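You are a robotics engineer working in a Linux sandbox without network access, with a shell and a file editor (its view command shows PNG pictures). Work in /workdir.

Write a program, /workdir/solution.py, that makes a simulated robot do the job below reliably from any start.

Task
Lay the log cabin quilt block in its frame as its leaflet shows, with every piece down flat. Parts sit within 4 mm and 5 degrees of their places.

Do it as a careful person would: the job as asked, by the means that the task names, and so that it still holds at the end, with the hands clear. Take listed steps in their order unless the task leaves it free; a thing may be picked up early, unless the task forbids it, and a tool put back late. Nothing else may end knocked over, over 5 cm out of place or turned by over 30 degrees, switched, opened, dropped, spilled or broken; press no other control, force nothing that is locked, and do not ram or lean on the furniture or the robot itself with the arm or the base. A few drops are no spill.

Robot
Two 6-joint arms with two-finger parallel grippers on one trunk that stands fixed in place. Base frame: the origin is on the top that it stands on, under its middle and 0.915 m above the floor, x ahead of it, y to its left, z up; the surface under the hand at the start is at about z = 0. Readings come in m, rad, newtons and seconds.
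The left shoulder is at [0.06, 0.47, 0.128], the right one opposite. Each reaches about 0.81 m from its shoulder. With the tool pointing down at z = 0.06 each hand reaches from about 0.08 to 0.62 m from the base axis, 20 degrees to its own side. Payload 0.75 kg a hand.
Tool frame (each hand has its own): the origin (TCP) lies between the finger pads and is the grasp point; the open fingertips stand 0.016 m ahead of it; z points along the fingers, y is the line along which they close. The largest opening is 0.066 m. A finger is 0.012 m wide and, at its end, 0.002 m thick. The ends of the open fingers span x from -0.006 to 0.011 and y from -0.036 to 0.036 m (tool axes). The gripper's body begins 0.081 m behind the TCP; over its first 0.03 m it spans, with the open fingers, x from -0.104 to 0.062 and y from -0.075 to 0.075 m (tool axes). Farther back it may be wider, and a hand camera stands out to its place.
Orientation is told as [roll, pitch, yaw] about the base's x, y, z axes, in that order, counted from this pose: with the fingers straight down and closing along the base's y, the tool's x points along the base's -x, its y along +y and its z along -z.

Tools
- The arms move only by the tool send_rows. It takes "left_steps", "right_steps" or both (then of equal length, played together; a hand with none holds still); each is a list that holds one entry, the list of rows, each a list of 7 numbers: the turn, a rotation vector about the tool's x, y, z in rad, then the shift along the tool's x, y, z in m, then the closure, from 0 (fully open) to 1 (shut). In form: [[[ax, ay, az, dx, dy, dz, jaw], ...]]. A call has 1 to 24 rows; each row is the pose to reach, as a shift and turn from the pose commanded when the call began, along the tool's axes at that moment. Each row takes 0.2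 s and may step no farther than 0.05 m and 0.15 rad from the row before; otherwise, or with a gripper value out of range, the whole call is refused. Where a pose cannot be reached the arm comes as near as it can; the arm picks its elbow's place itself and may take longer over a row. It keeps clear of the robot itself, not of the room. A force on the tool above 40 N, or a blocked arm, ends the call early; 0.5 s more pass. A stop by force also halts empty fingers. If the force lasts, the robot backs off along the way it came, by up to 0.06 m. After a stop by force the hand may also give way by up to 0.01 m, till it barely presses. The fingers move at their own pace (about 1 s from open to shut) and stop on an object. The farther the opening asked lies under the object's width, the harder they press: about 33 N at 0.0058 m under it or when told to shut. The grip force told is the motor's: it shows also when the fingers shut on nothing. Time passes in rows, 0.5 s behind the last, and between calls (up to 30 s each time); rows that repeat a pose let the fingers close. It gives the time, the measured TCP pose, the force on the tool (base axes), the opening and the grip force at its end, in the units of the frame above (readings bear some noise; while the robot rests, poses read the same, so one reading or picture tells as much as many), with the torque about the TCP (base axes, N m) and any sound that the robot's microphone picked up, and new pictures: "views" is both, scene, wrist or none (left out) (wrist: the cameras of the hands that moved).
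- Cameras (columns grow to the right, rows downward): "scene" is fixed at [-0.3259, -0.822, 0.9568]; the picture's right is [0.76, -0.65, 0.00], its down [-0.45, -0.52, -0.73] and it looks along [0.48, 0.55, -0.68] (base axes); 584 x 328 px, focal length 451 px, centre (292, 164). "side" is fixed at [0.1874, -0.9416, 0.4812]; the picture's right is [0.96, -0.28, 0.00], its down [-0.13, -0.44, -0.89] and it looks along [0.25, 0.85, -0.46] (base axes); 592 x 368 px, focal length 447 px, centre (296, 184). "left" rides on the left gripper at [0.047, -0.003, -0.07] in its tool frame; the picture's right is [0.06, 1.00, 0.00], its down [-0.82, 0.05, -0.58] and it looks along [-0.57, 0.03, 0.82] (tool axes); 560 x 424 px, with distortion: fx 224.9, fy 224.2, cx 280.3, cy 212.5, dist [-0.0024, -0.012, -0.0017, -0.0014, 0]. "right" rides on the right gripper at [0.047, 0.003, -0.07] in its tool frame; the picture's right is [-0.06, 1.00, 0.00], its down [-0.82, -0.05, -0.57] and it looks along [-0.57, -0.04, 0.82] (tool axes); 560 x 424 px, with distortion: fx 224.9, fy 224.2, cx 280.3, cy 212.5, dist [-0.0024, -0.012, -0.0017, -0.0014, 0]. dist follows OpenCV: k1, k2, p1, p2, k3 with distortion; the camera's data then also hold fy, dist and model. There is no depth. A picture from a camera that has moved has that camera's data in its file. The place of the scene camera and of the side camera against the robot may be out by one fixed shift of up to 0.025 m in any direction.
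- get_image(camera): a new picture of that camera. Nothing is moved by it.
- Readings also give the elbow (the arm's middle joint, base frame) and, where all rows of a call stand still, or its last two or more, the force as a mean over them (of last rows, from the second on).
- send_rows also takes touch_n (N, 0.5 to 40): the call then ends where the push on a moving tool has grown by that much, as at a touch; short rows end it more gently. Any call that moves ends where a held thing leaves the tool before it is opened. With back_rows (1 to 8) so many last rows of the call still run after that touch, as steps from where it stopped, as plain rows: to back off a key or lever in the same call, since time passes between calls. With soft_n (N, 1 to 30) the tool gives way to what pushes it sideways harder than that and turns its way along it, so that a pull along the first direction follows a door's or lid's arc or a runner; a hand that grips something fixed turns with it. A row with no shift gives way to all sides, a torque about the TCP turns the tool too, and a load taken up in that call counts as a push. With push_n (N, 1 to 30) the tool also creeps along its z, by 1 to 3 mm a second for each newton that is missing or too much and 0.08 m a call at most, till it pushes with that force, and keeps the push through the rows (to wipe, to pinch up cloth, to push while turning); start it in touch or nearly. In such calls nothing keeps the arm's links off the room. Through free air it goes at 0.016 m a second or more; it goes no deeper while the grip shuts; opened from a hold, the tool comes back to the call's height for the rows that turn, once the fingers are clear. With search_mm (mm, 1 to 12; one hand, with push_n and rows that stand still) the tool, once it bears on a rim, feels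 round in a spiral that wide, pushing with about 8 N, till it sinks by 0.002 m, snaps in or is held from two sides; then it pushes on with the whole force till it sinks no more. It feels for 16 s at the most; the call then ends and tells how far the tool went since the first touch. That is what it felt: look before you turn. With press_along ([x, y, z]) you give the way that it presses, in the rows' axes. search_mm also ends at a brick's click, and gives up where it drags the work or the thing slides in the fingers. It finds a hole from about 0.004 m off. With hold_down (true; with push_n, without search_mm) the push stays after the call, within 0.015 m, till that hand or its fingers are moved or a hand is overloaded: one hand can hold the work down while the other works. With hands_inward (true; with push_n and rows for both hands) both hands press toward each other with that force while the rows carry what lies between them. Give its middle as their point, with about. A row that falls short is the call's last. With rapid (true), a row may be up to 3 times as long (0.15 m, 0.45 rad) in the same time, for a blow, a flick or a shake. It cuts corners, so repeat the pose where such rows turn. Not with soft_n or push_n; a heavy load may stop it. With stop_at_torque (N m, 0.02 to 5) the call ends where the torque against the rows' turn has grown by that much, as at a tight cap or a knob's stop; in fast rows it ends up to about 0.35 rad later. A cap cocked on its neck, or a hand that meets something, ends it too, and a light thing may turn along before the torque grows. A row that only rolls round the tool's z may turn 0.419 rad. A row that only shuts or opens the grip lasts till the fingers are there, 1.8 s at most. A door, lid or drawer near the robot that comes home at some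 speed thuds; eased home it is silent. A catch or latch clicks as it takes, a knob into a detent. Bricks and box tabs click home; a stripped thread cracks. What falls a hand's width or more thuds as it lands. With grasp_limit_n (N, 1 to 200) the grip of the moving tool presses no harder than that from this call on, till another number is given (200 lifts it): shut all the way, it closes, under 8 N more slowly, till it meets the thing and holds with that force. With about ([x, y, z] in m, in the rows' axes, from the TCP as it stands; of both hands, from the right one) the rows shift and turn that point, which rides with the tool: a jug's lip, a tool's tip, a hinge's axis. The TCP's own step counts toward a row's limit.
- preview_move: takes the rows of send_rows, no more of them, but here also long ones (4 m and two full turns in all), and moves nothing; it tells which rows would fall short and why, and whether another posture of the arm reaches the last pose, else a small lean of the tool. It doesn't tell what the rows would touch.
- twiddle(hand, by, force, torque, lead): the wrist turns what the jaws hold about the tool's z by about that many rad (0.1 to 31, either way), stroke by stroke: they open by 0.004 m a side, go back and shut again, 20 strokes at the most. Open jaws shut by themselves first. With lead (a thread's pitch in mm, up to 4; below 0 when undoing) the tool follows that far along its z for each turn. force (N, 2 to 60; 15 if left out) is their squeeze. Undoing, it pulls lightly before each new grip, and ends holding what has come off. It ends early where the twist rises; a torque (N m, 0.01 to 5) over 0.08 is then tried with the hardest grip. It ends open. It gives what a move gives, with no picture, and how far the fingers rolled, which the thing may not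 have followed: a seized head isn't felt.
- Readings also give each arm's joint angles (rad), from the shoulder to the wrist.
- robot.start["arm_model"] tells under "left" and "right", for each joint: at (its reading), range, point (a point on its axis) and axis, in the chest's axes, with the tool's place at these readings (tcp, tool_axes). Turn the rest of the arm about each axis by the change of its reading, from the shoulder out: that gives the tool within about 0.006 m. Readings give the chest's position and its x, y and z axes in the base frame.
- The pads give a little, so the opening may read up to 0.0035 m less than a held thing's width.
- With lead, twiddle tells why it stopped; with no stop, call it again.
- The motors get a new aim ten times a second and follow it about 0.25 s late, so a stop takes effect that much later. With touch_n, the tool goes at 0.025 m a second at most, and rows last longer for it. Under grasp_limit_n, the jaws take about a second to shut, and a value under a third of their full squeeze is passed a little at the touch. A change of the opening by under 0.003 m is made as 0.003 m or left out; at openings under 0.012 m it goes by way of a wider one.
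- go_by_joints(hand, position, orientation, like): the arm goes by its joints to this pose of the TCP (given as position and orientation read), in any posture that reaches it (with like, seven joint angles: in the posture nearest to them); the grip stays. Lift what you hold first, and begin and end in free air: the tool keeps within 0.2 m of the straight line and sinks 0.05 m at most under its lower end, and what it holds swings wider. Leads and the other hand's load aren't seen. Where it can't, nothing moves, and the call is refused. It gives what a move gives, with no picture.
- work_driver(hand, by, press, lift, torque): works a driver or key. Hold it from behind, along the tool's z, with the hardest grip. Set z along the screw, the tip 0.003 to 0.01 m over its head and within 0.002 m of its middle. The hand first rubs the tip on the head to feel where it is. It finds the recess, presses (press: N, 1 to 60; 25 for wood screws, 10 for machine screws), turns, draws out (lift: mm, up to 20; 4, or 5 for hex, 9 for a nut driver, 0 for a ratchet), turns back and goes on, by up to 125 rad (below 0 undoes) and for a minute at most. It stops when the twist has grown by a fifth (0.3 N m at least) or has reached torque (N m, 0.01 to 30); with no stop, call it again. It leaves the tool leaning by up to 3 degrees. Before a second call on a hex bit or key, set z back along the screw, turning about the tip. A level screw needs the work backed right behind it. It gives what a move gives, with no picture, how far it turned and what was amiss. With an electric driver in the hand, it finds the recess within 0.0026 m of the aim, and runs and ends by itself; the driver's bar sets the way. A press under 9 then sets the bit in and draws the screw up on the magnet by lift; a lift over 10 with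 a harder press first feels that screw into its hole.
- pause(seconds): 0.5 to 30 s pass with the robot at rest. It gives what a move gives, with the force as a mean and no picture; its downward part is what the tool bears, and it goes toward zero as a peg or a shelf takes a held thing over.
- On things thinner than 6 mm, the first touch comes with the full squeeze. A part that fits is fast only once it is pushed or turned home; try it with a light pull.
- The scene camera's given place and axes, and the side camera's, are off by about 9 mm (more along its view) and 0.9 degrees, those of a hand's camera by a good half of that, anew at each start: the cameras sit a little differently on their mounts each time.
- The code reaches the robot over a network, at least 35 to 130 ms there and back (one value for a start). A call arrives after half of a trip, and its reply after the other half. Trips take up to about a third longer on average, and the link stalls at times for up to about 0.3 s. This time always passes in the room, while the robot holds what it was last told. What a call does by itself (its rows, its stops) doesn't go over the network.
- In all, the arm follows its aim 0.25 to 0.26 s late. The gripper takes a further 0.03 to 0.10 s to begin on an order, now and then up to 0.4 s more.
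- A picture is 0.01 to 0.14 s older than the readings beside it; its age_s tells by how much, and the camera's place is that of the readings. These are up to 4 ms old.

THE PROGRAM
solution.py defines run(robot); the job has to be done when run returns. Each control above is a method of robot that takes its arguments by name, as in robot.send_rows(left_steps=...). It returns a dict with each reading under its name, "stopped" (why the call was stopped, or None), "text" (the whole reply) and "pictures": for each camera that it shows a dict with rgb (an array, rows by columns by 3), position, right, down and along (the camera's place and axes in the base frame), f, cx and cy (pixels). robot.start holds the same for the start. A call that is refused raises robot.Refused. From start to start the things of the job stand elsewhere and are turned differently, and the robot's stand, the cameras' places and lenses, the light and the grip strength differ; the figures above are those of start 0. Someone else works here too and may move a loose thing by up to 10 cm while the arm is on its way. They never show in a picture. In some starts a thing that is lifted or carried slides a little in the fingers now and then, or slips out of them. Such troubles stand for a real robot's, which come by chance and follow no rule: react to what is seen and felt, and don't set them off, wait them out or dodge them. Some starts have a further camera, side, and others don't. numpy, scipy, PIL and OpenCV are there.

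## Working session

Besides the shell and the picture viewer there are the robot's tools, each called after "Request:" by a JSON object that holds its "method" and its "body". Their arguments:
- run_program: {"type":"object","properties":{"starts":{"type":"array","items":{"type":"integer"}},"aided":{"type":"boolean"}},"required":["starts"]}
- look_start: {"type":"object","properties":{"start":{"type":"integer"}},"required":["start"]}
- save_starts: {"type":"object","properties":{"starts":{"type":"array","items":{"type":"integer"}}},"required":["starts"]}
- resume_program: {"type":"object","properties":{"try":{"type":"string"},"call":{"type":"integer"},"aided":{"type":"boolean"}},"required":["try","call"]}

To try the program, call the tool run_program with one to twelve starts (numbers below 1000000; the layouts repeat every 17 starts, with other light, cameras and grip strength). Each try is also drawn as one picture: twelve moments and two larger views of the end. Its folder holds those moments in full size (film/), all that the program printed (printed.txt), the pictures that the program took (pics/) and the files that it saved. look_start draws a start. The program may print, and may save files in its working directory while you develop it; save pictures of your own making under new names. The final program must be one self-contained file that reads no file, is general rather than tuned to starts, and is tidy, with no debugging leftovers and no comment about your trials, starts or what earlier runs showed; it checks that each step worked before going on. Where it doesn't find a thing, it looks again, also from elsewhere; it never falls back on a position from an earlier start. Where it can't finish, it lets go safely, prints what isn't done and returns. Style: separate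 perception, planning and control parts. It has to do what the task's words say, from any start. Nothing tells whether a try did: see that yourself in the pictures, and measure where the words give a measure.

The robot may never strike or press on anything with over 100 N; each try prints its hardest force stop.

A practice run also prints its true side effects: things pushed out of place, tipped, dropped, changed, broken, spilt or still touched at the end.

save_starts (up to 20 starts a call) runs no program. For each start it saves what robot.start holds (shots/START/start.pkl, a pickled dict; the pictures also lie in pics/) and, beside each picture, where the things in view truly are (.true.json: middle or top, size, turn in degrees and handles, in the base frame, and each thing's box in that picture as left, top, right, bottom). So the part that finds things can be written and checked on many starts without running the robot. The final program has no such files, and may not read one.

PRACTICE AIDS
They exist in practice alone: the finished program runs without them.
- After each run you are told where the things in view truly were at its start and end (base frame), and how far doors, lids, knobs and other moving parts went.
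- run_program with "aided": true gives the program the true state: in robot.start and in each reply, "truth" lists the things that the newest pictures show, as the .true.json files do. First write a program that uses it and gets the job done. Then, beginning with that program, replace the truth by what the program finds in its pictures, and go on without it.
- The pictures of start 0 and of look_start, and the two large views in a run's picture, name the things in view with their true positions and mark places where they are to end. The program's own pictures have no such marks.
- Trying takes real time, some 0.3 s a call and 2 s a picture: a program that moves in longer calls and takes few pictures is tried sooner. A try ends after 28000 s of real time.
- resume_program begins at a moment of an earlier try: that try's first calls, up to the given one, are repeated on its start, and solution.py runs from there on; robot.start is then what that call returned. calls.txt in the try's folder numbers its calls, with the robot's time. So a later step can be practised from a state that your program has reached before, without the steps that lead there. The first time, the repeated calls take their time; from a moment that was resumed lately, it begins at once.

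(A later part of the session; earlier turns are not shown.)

```bash
cd /workdir && cat -n src/5_planning.py
```

```text
     1	
     2	
     3	# ======================================================================================
     4	# Planning
     5	# ======================================================================================
     6	
     7	CLEAR_HEIGHT = 62 * MM      # what travels stays above this, and so above every piece
     8	FARTHEST_GRIP = 0.40        # farther ahead the hand would meet what stands behind the work
     9	ATTEMPTS = 8                # per step
    10	
    11	
    12	class Unfinished(Exception):
    13	    """The job cannot be completed."""
    14	
    15	
    16	class FrameLost(Mishap):
    17	    """The frame has to be looked for from higher up."""
    18	
    19	
    20	class BadGrip(Mishap):
    21	    """The held piece has to be put down and taken anew."""
    22	
    23	
    24	def flip_toward(aim, yaw, period):
    25	    """The turn by whole periods that brings the yaw nearest to the aim."""
    26	    return spin(z=period * np.round((aim - yaw) / period))
    27	
    28	
    29	class Seat:
    30	    """Where a piece lies once all before it are pushed outward, and the walls around it.
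    31	
    32	    Its x points to the end that goes in first, the one with the higher wall; side tells which way
    33	    along its y the outer wall is, and is 0 for the hearth.
    34	    """
    35	
    36	    def __init__(self, piece, walls):
    37	        """walls maps (axis, sign) to the distance and top of the free space's wall; it is updated."""
    38	        self.size = length, width, height = piece.size
    39	        self.period = piece.period
    40	        along = int(abs(piece.place[0, 0]) < 0.5)
    41	        across, side = 1 - along, int(np.sign(piece.place[1 - along, 3]))
    42	        end = max((1, -1), key=lambda sign: walls[along, sign][1])
    43	        self.first_wall, self.last_wall = walls[along, end][1], walls[along, -end][1]
    44	        self.outer_wall = walls[across, side or 1][1]
    45	        self.slack = walls[along, 1][0] + walls[along, -1][0] - length
    46	        centre = np.array([(walls[axis, 1][0] - walls[axis, -1][0]) / 2 for axis in (0, 1)])
    47	        if side:
    48	            centre[across] = side * (walls[across, side][0] - width / 2)
    49	            walls[across, side] = (walls[across, side][0] - width, FLOOR + height)
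    50	        self.pose = level((*centre, 0), along * np.pi / 2 + (end < 0) * np.pi)
    51	        self.side = side * np.sign(self.pose[across, 1])
    52	
    53	    def at(self, along, outward, first_end, last_end):
    54	        """A pose in the frame's axes: off the seat's middle, its ends' undersides at these heights."""
    55	        return (self.pose @ shift(along, outward * self.side, (first_end + last_end) / 2)
    56	                @ spin(y=np.arcsin((last_end - first_end) / self.size[0])) @ shift(z=self.size[2] / 2))
    57	
    58	    def lowest(self, depth):
    59	        """How low the piece's underside can go before fingers that hold it so deep meet the wall."""
    60	        return max(FLOOR + 1 * MM, self.outer_wall + 2.2 * MM + depth - self.size[2])
    61	
    62	    def way_in(self, lowest):
    63	        """The pose above the seat, and the poses that lead from there to between the walls.
    64	
    65	        A log dips one end in, well clear of the walls, and slides up to that end's wall; that
    66	        brings the other end clear, so it can go down level.  The hearth goes straight down.
    67	        """
    68	        within = max(lowest, self.last_wall - 5 * MM)
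    69	        if not self.side:
    70	            above = self.first_wall + 3 * MM
    71	            return self.at(0, 0, above, above), [self.at(0, 0, within, within)]
    72	        first, last = self.first_wall - 4.5 * MM, self.last_wall + 3.5 * MM
    73	        back, ahead, inward = self.slack / 2 - 4.5 * MM, 3 * MM - self.slack / 2, -4 * MM
    74	        return (self.at(back, inward, first + 9.5 * MM, last + 9.5 * MM),
    75	                [self.at(back, inward, first, last), self.at(ahead, inward, first, last),
    76	                 self.at(ahead, inward, within, within)])
    77	
    78	    def misfit(self, placement):
    79	        """For a pose in the frame's axes: how far it is off along, and the worse end across and upward."""
    80	        placement = inv(self.pose) @ placement
    81	        ends = apply(placement @ flip_toward(0, yaw_of(placement), self.period),
    82	                     np.array([(1, 0, -1), (-1, 0, -1)]) * self.size / 2)
    83	        across = -ends[:, 1] * self.side if self.side else abs(ends[:, 1])
    84	        return np.array([abs(ends[:, 0].mean()), across.max(), ends[:, 2].max() - FLOOR])
    85	
    86	    def holds(self, placement):
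    87	        """Whether a piece at that pose in the frame's axes is laid."""
    88	        along, gap, up = self.misfit(placement)
    89	        return up < 3 * MM and along < self.slack / 2 + 1 * MM and gap < (1.5 if self.side else 3) * MM
    90	
    91	
    92	Grasp = namedtuple('Grasp', 'tool opening depth')
    93	
    94	
    95	def finger_room(opening):
    96	    """Points that fill the lower part of both fingers, in the tool frame."""
    97	    up, along, out, side = np.meshgrid(np.arange(0, 41, 5) * MM, (0, 0.5, 1), (0, 0.5, 1), (1, -1))
    98	    return np.stack([-4.75 * MM - 0.37 * up + along * (9.5 * MM + 0.57 * up),
    99	                     side * (opening / 2 + out * (3.1 * MM + 0.43 * up)), FINGERTIP - up], -1).reshape(-1, 3)
   100	
   101	
   102	def grasp_for(scene, piece, flip):
   103	    """The grasp that is as deep, as near the middle and as wide open as the neighbours allow."""
   104	    (length, width, height), placement = piece.size, piece.pose @ flip
   105	    drawn_back = np.clip(min(0, FARTHEST_GRIP - placement[0, 3]) * placement[0, 0], -length / 4, length / 4)
   106	    others = [along for along in np.linspace(-0.35, 0.35, 11) * (length - 10 * MM)
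   107	              if apply(placement, (along, 0, 0))[0] < FARTHEST_GRIP]
   108	    options = []
   109	    for along in [drawn_back] + others:
   110	        for depth in (min(11 * MM, 0.6 * height), 6 * MM):
   111	            for play in (8 * MM, 5 * MM, 3 * MM):
   112	                tool = placement @ shift(along, 0, height / 2 + FINGERTIP - depth) @ FINGERS_DOWN
   113	                opening = min(width + 2 * play, Arm.WIDEST)
   114	                room = scene.clearance(apply(tool, finger_room(opening)), piece)
   115	                merit = 10 * min(room, 2.5 * MM) + depth + play - 0.2 * abs(along - drawn_back)
   116	                options.append((merit, Grasp(tool, opening, depth)))
   117	    return max(options, key=itemgetter(0))[1]
   118	
   119	
   120	class Hand:
   121	    """An arm with its camera."""
   122	
   123	    def __init__(self, robot, side):
   124	        self.arm = Arm(robot, side)
   125	        self.camera = HandCamera(robot.start, self.arm.calibration)
   126	        self.outward = 1 if side == 'left' else -1
   127	        self.easy_yaw = -30 * DEG * self.outward
   128	        self.home = self.station(0.2, 0.22) if side == 'left' else self.station(0.24, 0.37)
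   129	        self.parked = False
   130	
   131	    def station(self, ahead, aside, height=0.3):
   132	        return self.arm.chain.drawn_in(shift(ahead, aside * self.outward, height) @ FINGERS_DOWN)
   133	
   134	    def easiest(self, piece, placement, grip=FINGERS_DOWN):
   135	        """The turn of the piece into itself that spares the wrist, for a pose and a grip."""
   136	        return flip_toward(self.easy_yaw, yaw_of(placement @ inv(grip) @ FINGERS_DOWN), piece.period)
   137	
   138	    def reaches(self, piece, placement):
   139	        """Whether it can carry the piece to above that pose."""
   140	        return self.arm.chain.reaches(shift(*placement[:2, 3], CLEAR_HEIGHT + piece.size[2] + 8 * MM) @ FINGERS_DOWN)
   141	
   142	
   143	class Job:
   144	    JOLT = spread(0.8, 0, 0, 0.4)       # how far the loose frame slides at a touch
   145	
   146	    def __init__(self, robot):
   147	        self.left, self.right = self.hands = Hand(robot, 'left'), Hand(robot, 'right')
   148	        self.scene = Scene([hand.arm.calibration for hand in self.hands])
   149	        walls = {(axis, sign): (OPENING, RIM_TOP) for axis in (0, 1) for sign in (1, -1)}
   150	        self.seats = {piece: Seat(piece, walls) for piece in self.scene.pieces}
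   151	        self.active = self.right    # the hand that moved last
   152	        self.holder = None          # the hand that holds scene.held
   153	        self.grip = None            # that piece's pose in its tool frame
   154	        self.origin = None          # where it was taken from
   155	        self.flip = None            # and which way round it is to be put down
   156	
   157	    # ---- getting about ----
   158	
   159	    def travel_height(self, hand):
   160	        if hand is not self.holder:
   161	            return CLEAR_HEIGHT + FINGERTIP + 10 * MM
   162	        return CLEAR_HEIGHT + self.grip[2, 3] + abs(self.grip[2, :3]) @ self.scene.held.size / 2
   163	
   164	    def aloft(self, hand, tool):
   165	        return hand.arm.chain.drawn_in(shift(z=max(0, self.travel_height(hand) - tool[2, 3])) @ tool)
   166	
   167	    def travel(self, hand, goal):
   168	        """Goes up, over and down to the goal, the other hand having made way."""
   169	        for other in self.hands:
   170	            if other is not hand:
   171	                self.park(other)
   172	        self.active, hand.parked = hand, False
   173	        self._fly(hand, goal)
   174	
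   175	    def _fly(self, hand, goal):
   176	        low = [tool for tool in (hand.arm.tool, goal) if tool[2, 3] < self.travel_height(hand) - 4 * MM]
   177	        hand.arm.move(*(self.aloft(hand, tool) for tool in low), goal)
   178	
   179	    def park(self, hand):
   180	        if not hand.parked:
   181	            self._fly(hand, hand.home)
   182	            hand.parked = True
   183	
   184	    # ---- looking ----
   185	
   186	    def picture(self, hand):
   187	        """A new picture.  If the hand holds a piece, it also tells how the piece sits."""
   188	        picture = hand.camera.picture(hand.arm.photograph())
   189	        self.scene.enter(picture)
   190	        if hand is self.holder:
   191	            self.check_hold()
   192	            grip = self.scene.follow_held(picture, self.grip)
   193	            if grip is None:
   194	                raise BadGrip(f'the {self.scene.held.name} is not seen in the fingers')
   195	            self.grip = grip
   196	        return picture
   197	
   198	    def see_frame(self, picture, *unsettled):
   199	        scene = self.scene
   200	        if not scene.follow_frame(picture, *unsettled):
   201	            scene.unsettle(scene.frame, spread(5, 0, 0, 2))
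   202	            if not scene.follow_frame(picture, *unsettled, anew=True):
   203	                raise FrameLost('the frame is not where it was')
   204	
   205	    def see_piece(self, hand, piece, own):
   206	        """Looks at a piece that may have shifted by a spread.  Gives the picture."""
   207	        scene, picture = self.scene, self.picture(hand)
   208	        if piece.on_frame:
   209	            self.see_frame(picture, piece)
   210	        scene.unsettle(piece, own)
   211	        if not scene.follow_piece(picture, piece):
   212	            scene.find_piece(picture, piece, anyhow=True)
   213	            raise Mishap(f'the {piece.name} is not where it was')
   214	        return picture
   215	
   216	    def find_frame(self, hand):
   217	        for ahead, aside in ((0.19, 0.05), (0.28, 0.12), (0.19, 0.22), (0.3, 0.3)):
   218	            self.travel(hand, hand.station(ahead, aside, 0.25))
   219	            if self.scene.find_frame(self.picture(hand)):
   220	                return
   221	        raise Unfinished('the frame is not to be found')
   222	
   223	    def calibrate(self, hand):
   224	        for aside in (0.05, 0.2, 0.3):
   225	            hand.arm.set_fingers(25 * MM, wait=False)
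   226	            self.travel(hand, hand.station(0.19, aside, 0.25))
   227	            narrow = hand.arm.photograph()
   228	            hand.arm.set_fingers(Arm.WIDEST)
   229	            if hand.camera.calibrate([narrow, hand.arm.photograph()]):
   230	                return
   231	        raise Unfinished(f'the {hand.arm.side} camera does not show the fingers')
   232	
   233	    def survey(self, hand):
   234	        """Gets to know the hand's camera, the frame and the pieces on the hand's own tray."""
   235	        self.calibrate(hand)
   236	        self.find_frame(hand)
   237	        self.park(hand)
   238	        self.find_missing(self.picture(hand))
   239	
   240	    def find_missing(self, picture):
   241	        for piece in self.scene.pieces:
   242	            if piece.pose is None:
   243	                self.scene.find_piece(picture, piece)
   244	
   245	    def search(self, piece, hands):
   246	        """Looks over the table from place after place until the piece is found."""
   247	        for hand in hands:
   248	            hand.arm.set_fingers(Arm.WIDEST, wait=False)
   249	            for ahead, aside in ((0.16, 0.22), (0.29, 0.22), (0.32, 0.4), (0.19, 0.42), (0.17, 0.05), (0.28, 0.06)):
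   250	                self.travel(hand, hand.station(ahead, aside, 0.22))
   251	                picture = self.picture(hand)
   252	                self.find_missing(picture)
   253	                if piece.pose is not None or self.scene.find_piece(picture, piece, anyhow=True):
   254	                    return
   255	        raise Unfinished(f'the {piece.name} is not to be found')
   256	
   257	    def look_over(self, hand, piece, own):
   258	        """Looks at the piece from where all of it shows.  Gives the way round that the hand faces it."""
   259	        (length, _, height), flip = piece.size, hand.easiest(piece, piece.pose)
   260	        over = level(piece.pose[:3, 3], yaw_of(piece.pose @ flip))
   261	        view = over @ shift(-max(0, length / 2 - 25 * MM), 0, height / 2 + 66 * MM) @ FINGERS_DOWN
   262	        self.travel(hand, self.aloft(hand, view))
   263	        self.see_piece(hand, piece, own)
   264	        return flip
   265	
   266	    # ---- taking and putting ----
   267	
   268	    def seat_of(self, piece):
   269	        return self.scene.frame.pose @ self.seats[piece].pose
   270	
   271	    def hand_for(self, piece):
   272	        able = [hand for hand in (self.right, self.left) if hand.reaches(piece, piece.pose)]
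   273	        if not able:
   274	            raise Unfinished(f'the {piece.name} is out of reach')
   275	        return max(able, key=lambda hand: hand.reaches(piece, self.seat_of(piece)))
   276	
   277	    def pick(self, hand, piece):
   278	        arm, scene, width = hand.arm, self.scene, piece.size[1]
   279	        arm.set_fingers(width + 16 * MM, wait=False)
   280	        flip = self.look_over(hand, piece, piece.freedom(2, 2, 0.5, 0))
   281	        grasp = grasp_for(scene, piece, flip)
   282	        arm.move(grasp.tool @ shift(z=-grasp.depth - 10 * MM))
   283	        piece.print = Print(self.see_piece(hand, piece, piece.freedom(0.5, 0.5, 0, 0)), piece)
   284	        grasp = grasp_for(scene, piece, flip)
   285	        if abs(arm.opening - grasp.opening) > 3 * MM:
   286	            arm.set_fingers(grasp.opening)
   287	        arm.move(grasp.tool @ shift(z=-grasp.depth - 4 * MM), grasp.tool, pace=Arm.SLOW, within=1 * MM)
   288	        if piece.on_frame:
   289	            scene.unsettle(scene.frame, self.JOLT / 2)
   290	        self.origin = piece.pose
   291	        self.take(hand, piece)
   292	        arm.move(self.aloft(hand, arm.tool), pace=Arm.SLOW)
   293	        self.check_hold()
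   294	
   295	    def take(self, hand, piece):
   296	        """Shuts the fingers on the piece, which brings it into their middle."""
   297	        grip = inv(hand.arm.tool) @ piece.pose
   298	        self.holder, self.scene.held, self.grip = hand, piece, shift(y=-grip[1, 3]) @ grip
   299	        piece.on_frame = False
   300	        hand.arm.set_fingers(piece.size[1] - 7 * MM)
   301	        self.check_hold()
   302	
   303	    def holds(self):
   304	        return -4.5 * MM < self.holder.arm.opening - self.scene.held.size[1] < 2 * MM
   305	
   306	    def check_hold(self):
   307	        if not self.holds():
   308	            raise Mishap(f'the {self.scene.held.name} is not in the fingers')
   309	
   310	    def let_go(self, base, play=6 * MM):
   311	        """Opens the fingers, so that the piece settles on the height base."""
   312	        arm, piece = self.holder.arm, self.scene.held
   313	        placement = arm.tool @ self.grip
   314	        self.scene.put(piece, level((*placement[:2, 3], base + piece.size[2] / 2), yaw_of(placement)),
   315	                       piece.freedom(1.5, 1.5, 0.5, 0))
   316	        self.holder = self.scene.held = None
   317	        arm.set_fingers(piece.size[1] + 2 * play)
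   318	
   319	    def put_back(self):
   320	        """Returns the held piece to where it was taken from."""
   321	        hand, tool = self.holder, shift(z=1 * MM) @ self.origin @ inv(self.grip)
   322	        self.travel(hand, self.aloft(hand, tool))
   323	        hand.arm.move(tool, pace=Arm.SLOW)
   324	        self.let_go(self.origin[2, 3] - self.scene.held.size[2] / 2)
   325	
   326	    def tool_for(self, placement):
   327	        """The tool's pose that brings the held piece to a pose in the frame's axes."""
   328	        return self.scene.frame.pose @ placement @ self.flip @ inv(self.grip)
   329	
   330	    def line_up(self, hand, placement, within):
   331	        """Brings the held piece from behind, where the frame shows best, to a pose above it."""
   332	        self.flip = hand.easiest(self.scene.held, self.scene.frame.pose @ placement, self.grip)
   333	        self.travel(hand, self.aloft(hand, self.tool_for(placement) @ shift(x=60 * MM)))
   334	        for _ in range(6):
   335	            self.see_frame(self.picture(hand))
   336	            miss = difference(self.tool_for(placement), hand.arm.tool)
   337	            if max(abs(miss[:3]).max(), abs(miss[3:]).max() * self.scene.held.size[0] / 2) < within:
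   338	                return
   339	            hand.arm.move(self.tool_for(placement), pace=Arm.SLOW, within=within * 0.6)
   340	        raise Mishap(f'the {self.scene.held.name} does not line up')
   341	
   342	    def lowest(self, piece):
   343	        return self.seats[piece].lowest(piece.size[2] / 2 - apply(inv(self.grip), (0, 0, FINGERTIP))[2])
   344	
   345	    def ease(self, hand, piece, placements):
   346	        """Moves the held piece gently through poses in the frame's axes.  Gives its gap to the outer wall."""
   347	        scene, seat = self.scene, self.seats[piece]
   348	        hand.arm.creep(*map(self.tool_for, placements))
   349	        scene.unsettle(scene.frame, self.JOLT)
   350	        self.see_frame(self.picture(hand))
   351	        _, gap, up = seat.misfit(inv(scene.frame.pose) @ hand.arm.tool @ self.grip)
   352	        if FLOOR + up > placements[-1][2, 3] - piece.size[2] / 2 + 3.5 * MM:
   353	            raise Mishap(f'the {piece.name} does not go down')
   354	        return gap
   355	
   356	    def insert(self, hand, piece):
   357	        """Lowers the held piece into its seat, pushes it to the outer wall and lets go."""
   358	        seat = self.seats[piece]
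   359	        self.line_up(hand, seat.way_in(FLOOR)[0], (2.5 if seat.side else 1.3) * MM)
   360	        self.ease(hand, piece, seat.way_in(self.lowest(piece))[1])
   361	        lowest = self.lowest(piece)
   362	        hand.arm.creep(self.tool_for(seat.at(0, -3 * MM, lowest, lowest)))
   363	        if seat.side and lowest > FLOOR + 1.5 * MM:
   364	            self.let_go(FLOOR, play=2 * MM)     # taken again higher up, it has no fall to make at the wall
   365	            self.take(hand, piece)
   366	        for push in (1.5 * MM, 2 * MM, 3 * MM):
   367	            lowest = self.lowest(piece)
   368	            if self.ease(hand, piece, [seat.at(0, push, lowest, lowest)]) < 0.7 * MM or not seat.side:
   369	                break
   370	        self.let_go(FLOOR)
   371	        self.scene.unsettle(self.scene.frame, self.JOLT)
   372	
   373	    def hand_on(self, hand, piece):
   374	        """Rests the piece where both hands reach it: on the first log, or else beside the frame."""
   375	        frame, first = self.scene.frame, self.scene.pieces[0]
   376	        spots = [(5 * MM, FLOOR + first.size[2])] * first.laid + [(55 * MM, 0)]
   377	        for outward, base in spots:
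   378	            rest = self.seats[first].at(0, outward, base, base) @ shift(z=(piece.size[2] - first.size[2]) / 2)
   379	            if all(each.reaches(piece, frame.pose @ rest) for each in self.hands):
   380	                self.line_up(hand, shift(z=20 * MM) @ rest, 3 * MM)
   381	                hand.arm.move(self.tool_for(shift(z=5 * MM) @ rest), self.tool_for(shift(z=0.5 * MM) @ rest),
   382	                              pace=2 * Arm.GENTLE)
   383	                self.let_go(base)
   384	                self.scene.unsettle(frame, self.JOLT)
   385	                return
   386	        raise Unfinished(f'the {piece.name} cannot be handed on')
   387	
   388	    def seated(self, piece):
   389	        return piece.on_frame and self.seats[piece].holds(inv(self.scene.frame.pose) @ piece.pose)
   390	
   391	    def check(self, hand, piece):
   392	        """Looks whether the piece lies flat in its seat."""
   393	        self.look_over(hand, piece, piece.freedom(0.5, 0.5, 2, 2))
   394	        if not self.seated(piece):
   395	            raise Mishap(f'the {piece.name} does not sit well')
   396	        flat = level((*piece.pose[:2, 3], FLOOR + piece.size[2] / 2), yaw_of(piece.pose))
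   397	        self.scene.put(piece, flat, piece.freedom(0.5, 0.4, 0.1, 0))
   398	        piece.laid = True
   399	
   400	    # ---- the whole ----
   401	
   402	    def lay(self, piece):
   403	        """Takes the piece from wherever it is to its seat, by way of the other hand if need be."""
   404	        for _ in range(3):
   405	            if self.holder is None:
   406	                if piece.pose is None:
   407	                    self.search(piece, sorted(self.hands, key=lambda hand: hand is not self.active))
   408	                if self.seated(piece):
   409	                    return self.check(self.active, piece)
   410	                self.pick(self.hand_for(piece), piece)
   411	            if self.holder.reaches(piece, self.seat_of(piece)):
   412	                self.insert(self.holder, piece)
   413	                return self.check(self.active, piece)
   414	            self.hand_on(self.holder, piece)
   415	        raise Mishap(f'the {piece.name} does not get to a hand that reaches its seat')
   416	
   417	    def recover(self, mishap):
   418	        """Gets back to a state from which a step can begin."""
   419	        for hand in self.hands:
   420	            if hand.arm.command is None:
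   421	                hand.arm.regain(self.travel_height(hand), hand.easy_yaw + np.array([-90, 90]) * DEG)
   422	        if self.holder and not self.holds():
   423	            hand, piece = self.holder, self.scene.held
   424	            self.holder = self.scene.held = piece.pose = None
   425	            hand.arm.set_fingers(Arm.WIDEST, wait=False)
   426	            self._fly(hand, hand.station(hand.arm.tool[0, 3] - 0.05, hand.outward * hand.arm.tool[1, 3], 0.18))
   427	            self.scene.find_piece(self.picture(hand), piece, anyhow=True)
   428	        if self.holder and isinstance(mishap, BadGrip):
   429	            self.put_back()
   430	        if isinstance(mishap, FrameLost):
   431	            self.find_frame(self.active)
   432	
   433	    def persist(self, step, *arguments):
   434	        """Does a step, and does it again after each mishap."""
   435	        mishap = None
   436	        for _ in range(ATTEMPTS):
   437	            try:
   438	                self.recover(mishap)
   439	                return step(*arguments)
   440	            except Mishap as trouble:
   441	                print(f'Mishap: {trouble}.')
   442	                mishap = trouble
   443	        raise Unfinished(mishap)
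   444	
   445	    def inspect(self):
   446	        """Looks over the finished block until it has seen every piece in it."""
   447	        hand, unseen = self.right, self.scene.pieces
   448	        hand.arm.set_fingers(Arm.WIDEST, wait=False)
   449	        for back, aside in ((0.06, 0), (0.02, 0.05), (0.02, -0.05)):
   450	            self.travel(hand, hand.arm.chain.drawn_in(self.scene.frame.pose @ shift(-back, aside, 0.22) @ FINGERS_DOWN))
   451	            picture = self.picture(hand)
   452	            self.see_frame(picture)
   453	            unseen = [piece for piece in unseen if not (self.scene.shows(picture, piece) and self.seated(piece))]
   454	            if not unseen:
   455	                return
   456	        for piece in unseen:
   457	            piece.laid = False
   458	        raise Unfinished('the last look does not show every piece in its seat')
   459	
   460	    def work(self):
   461	        for hand in (self.right, self.left):
   462	            self.persist(self.survey, hand)
   463	        for piece in self.scene.pieces:
   464	            self.persist(self.lay, piece)
   465	        self.persist(self.inspect)
   466	
   467	    def leave(self):
   468	        if self.holder:
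   469	            self.put_back()
   470	        for hand in self.hands:
   471	            self.park(hand)
   472	
   473	
   474	def run(robot):
   475	    job = Job(robot)
   476	    try:
   477	        job.work()
   478	        print('The quilt block is laid.')
   479	    except Unfinished as reason:
   480	        missing = ', '.join(piece.name for piece in job.scene.pieces if not piece.laid)
   481	        print(f'Not done, as {reason}.  Not laid: {missing or "nothing"}.')
   482	    try:
   483	        job.persist(job.leave)
   484	    except Unfinished as reason:
   485	        print(f'The hands are not clear, as {reason}.')
```

```bash
cd /workdir && cat dev/sub.py dev/lib.py && sed -n 1,60p dev/f1.py && ls runs | tail -15 && ls dev
```

```text
def sub(path,pairs):
    path='/workdir/src/'+path if '/' not in path else path
    s=open(path).read()
    for a,b in pairs:
        assert s.count(a)==1,(path,a,s.count(a))
        s=s.replace(a,b)
    open(path,'w').write(s)
import sys,pickle,glob,json,time
for _f in sorted(glob.glob('/workdir/src/[0-9]_*.py')): exec(compile(open(_f).read(),_f,'exec'))
np.set_printoptions(suppress=True,linewidth=200,precision=3)
def read_cam(p): return pose(p['position'],Rotation.from_matrix(np.c_[p['right'],p['down'],p['along']]).as_matrix())
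def draw(pic,bodies,measured=None,z=2,text=''):
    im=np.clip(pic.rgb[...,::-1]*(.6+.4*pic.clear[...,None]),0,255).astype(np.uint8)
    im=cv2.resize(im,None,fx=z,fy=z,interpolation=cv2.INTER_CUBIC)
    e=Edges(pic,bodies,measured or bodies)
    if len(e.point):
        o,s=e.offsets(2)
        for p,a,b,al in zip(e.pixel,o,s,e.alone):
            c=((0,255,0) if al else (255,255,0)) if abs(a)<(1 if al else 2) and b>9 else (0,0,255)
            cv2.circle(im,tuple(np.int32((p+.5)*z*16-8).tolist()),int(z*10),c,-1,cv2.LINE_AA,4)
    im=np.ascontiguousarray(im[::-1,::-1]);cv2.putText(im,text,(5,18),0,.5,(0,255,255),1,cv2.LINE_AA)
    return im
def sheet(ims,path,cols=3):
    ims=list(ims)
    while len(ims)%cols: ims.append(ims[0]*0)
    cv2.imwrite(path,np.vstack([np.hstack(ims[i:i+cols]) for i in range(0,len(ims),cols)]))
U=np.array([MM]*3+[DEG]*3)
import os
class Replay:
    class Refused(Exception): pass
    def __init__(s,run):
        d=f'/workdir/runs/{run}'; s.start,s.replies=pickle.load(open(d+'/replies.pkl','rb')); s.n=0
        pngs=[f for f in sorted(glob.glob(d+'/pics/*.png'),key=lambda f:int(os.path.basename(f).split('_')[0])) if not os.path.basename(f).startswith('000_')]
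        s.png=dict(zip([i for i,(n,_) in enumerate(s.replies) if n=='get_image'],pngs))
    def reply(s,i):
        n,r=s.replies[i]
        if n=='get_image': r={**r,'pictures':{c:{**p,'rgb':cv2.imread(s.png[i])[...,::-1].copy()} for c,p in r['pictures'].items()}}
        return r
    def __getattr__(s,name):
        def f(**k):
            if s.n>=len(s.replies) or s.replies[s.n][0]!=name: raise KeyboardInterrupt(f'diverged at {s.n}')
            s.n+=1; return s.reply(s.n-1)
        return f
_cache={}
def snaps(run):
    if run not in _cache: _cache[run]=Replay(run),pickle.load(open(f'/workdir/runs/{run}/snaps.pkl','rb'))
    return _cache[run]
def restore(run,call,after=False):
    """job, hand, picture as they were when the picture of this call came in (after: when the next move began)"""
    rb,ss=snaps(run); s=ss[call,after]; job=Job(rb); sc=job.scene
    for h,(est,mount,white,reply) in zip(job.hands,s['hands']):
        h.arm.calibration.estimate=est.copy(); h.camera.mount=mount; h.camera.white=white; h.arm.reply=rb.start if reply<0 else rb.replies[reply][1]
    for b,(p,on,laid) in zip([sc.frame]+sc.pieces,s['bodies']):
        b.pose=p
        if b is not sc.frame: b.on_frame,b.laid=on,laid
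    sc.belief.covariance=s['cov'].copy(); hand=job.hands[s['hand']]
    if s['held'] is not None: sc.held=sc.pieces[s['held']]; job.holder=job.hands[s['holder']]; job.grip=s['grip']
    pic=hand.camera.picture({**hand.arm.reply,'pictures':rb.reply(call-1)['pictures']})
    return job,hand,pic
# chain: look_over -> near -> check, with far print and edges
exec(open('/workdir/dev/lib.py').read())
import re
np.set_printoptions(precision=1)
def steps(run):
    out=[];cur=None
    for l in open(f'/workdir/runs/{run}/log.txt'):
        c=int(l[1:4]);t=l[11:].strip()
        m=re.match(r'(PICK|INSERT|HAND_ON|CHECK) (\w+) (.*)',t)
        if m: cur=dict(kind=m[1],name=m[3],calls=[],bad=False);out.append(cur)
        elif cur is not None and t.startswith(('follow','print','held')) and c not in cur['calls']: cur['calls'].append(c)
        elif cur is not None and t.startswith('PRINT Mishap') and 'sit well' not in t: cur['bad']=True
    return out
def piece_of(job,name): return next(p for p in job.scene.pieces if p.name==name)
M=[]
_s=Print._settle
def st(s,*a):
    r=_s(s,*a);M.append(round(float(r[0]),2));return r
Print._settle=st
def edges(job,pic,p,pl,fr):
    alone=Belief([p]).put(p,pl,p.freedom(*fr)); b=[x for x in job.scene.bodies() if x is not p]+[p]
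    Fit(alone,pic,b,[p]).search(p).refine(); return p.pose
def ends(job,p,pl):
    s=job.seats[p];q=inv(s.pose)@inv(job.scene.frame.pose)@pl;e=apply(q@flip_toward(0,yaw_of(q),s.period),np.array([(1,0,-1),(-1,0,-1)])*s.size/2);e=e[np.argsort(-e[:,0])]
    return np.r_[abs(e[:,0].mean())-s.slack/2,e[:,1]*(s.side or 1),e[:,2]-FLOOR]/MM
if __name__=='__main__':
  R=[]
  for run in sys.argv[1:]:
    pr={}
    for s in steps(run):
        if s['bad']: continue
        if s['kind']=='PICK' and len(s['calls'])>=2:
            job,h,pic=restore(run,s['calls'][0],True);p=piece_of(job,s['name'])
            if p.on_frame: edges(job,pic,p,p.pose,(3,1,3,2))
            far=Print(pic,p)
            job,h,pic=restore(run,s['calls'][1],True);p=piece_of(job,s['name']);old=p.pose
            M.clear();pl=far.locate(pic,p.pose);m=list(M)
            if pl is not None: edges(job,pic,p,pl,(.5,.4,.7,.7))
            pr[s['name']]=Print(pic,p),m,difference(inv(old)@p.pose,pose())/U
        if s['kind']=='CHECK' and s['name'] in pr:
            job,h,pic=restore(run,s['calls'][0],True);p=piece_of(job,s['name']);near,m,d=pr[s['name']]
            g=p.pose
            if g is None: continue
            res=[]
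            for k in range(int(round(2*np.pi/p.period))):
                M.clear();pl=near.locate(pic,g@spin(z=k*p.period));res.append((max(M),pl))
            res.sort(key=lambda r:-r[0]);pl=res[0][1]
            if pl is None: print(run,s,'none');continue
            a=ends(job,p,pl);b=ends(job,p,edges(job,pic,p,pl,(1,.5,1.5,1.5)))
            old=re.findall(r'\[ *%d .*MISFIT(.*)'%s['calls'][0],open(f'/workdir/runs/{run}/log.txt').read())[0]
            print(run[-7:],s['calls'][0],s['name'][:12].ljust(12),m,'chk',[r[0] for r in res[:2]],a,b,'old',old[old.index('up'):]);R.append((a,b))
  R=np.array(R);print(R.mean(0),R.std(0))
015_start3
015_start6
015_start7
015_start8
015_start9
016_start11
016_start12
016_start13
016_start14
016_start15
016_start16
016_start17
016_start19
016_start20
016_start24
a1.py
a2.py
a3.py
a4.py
a5.py
a6.py
a7.py
a8.py
a9.py
b1.pkl
b1.py
b10.py
b11.py
b2.py
b3.pkl
b3.py
b4.py
b5.pkl
b5.py
b6.py
b7.py
b8.py
b9.py
basic.py
build.sh
c1.py
c2.py
d1.py
d2.py
d3.py
d4.py
d5.py
d6.py
e1.py
e10.py
e11.py
e12.py
e13.py
e14.py
e2.py
e3.py
e4.py
e5.py
e6.py
e7.py
e8.py
e9.py
extra.py
f1.py
f2.py
f3.py
f4.py
f5.py
hooks.py
kin.py
leaf.py
lib.py
ov.py
picks.pkl
snap.py
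src_016
sub.py
sum.py
t1.py
t2.py
t2b.py
t3.py
vis0.py
```

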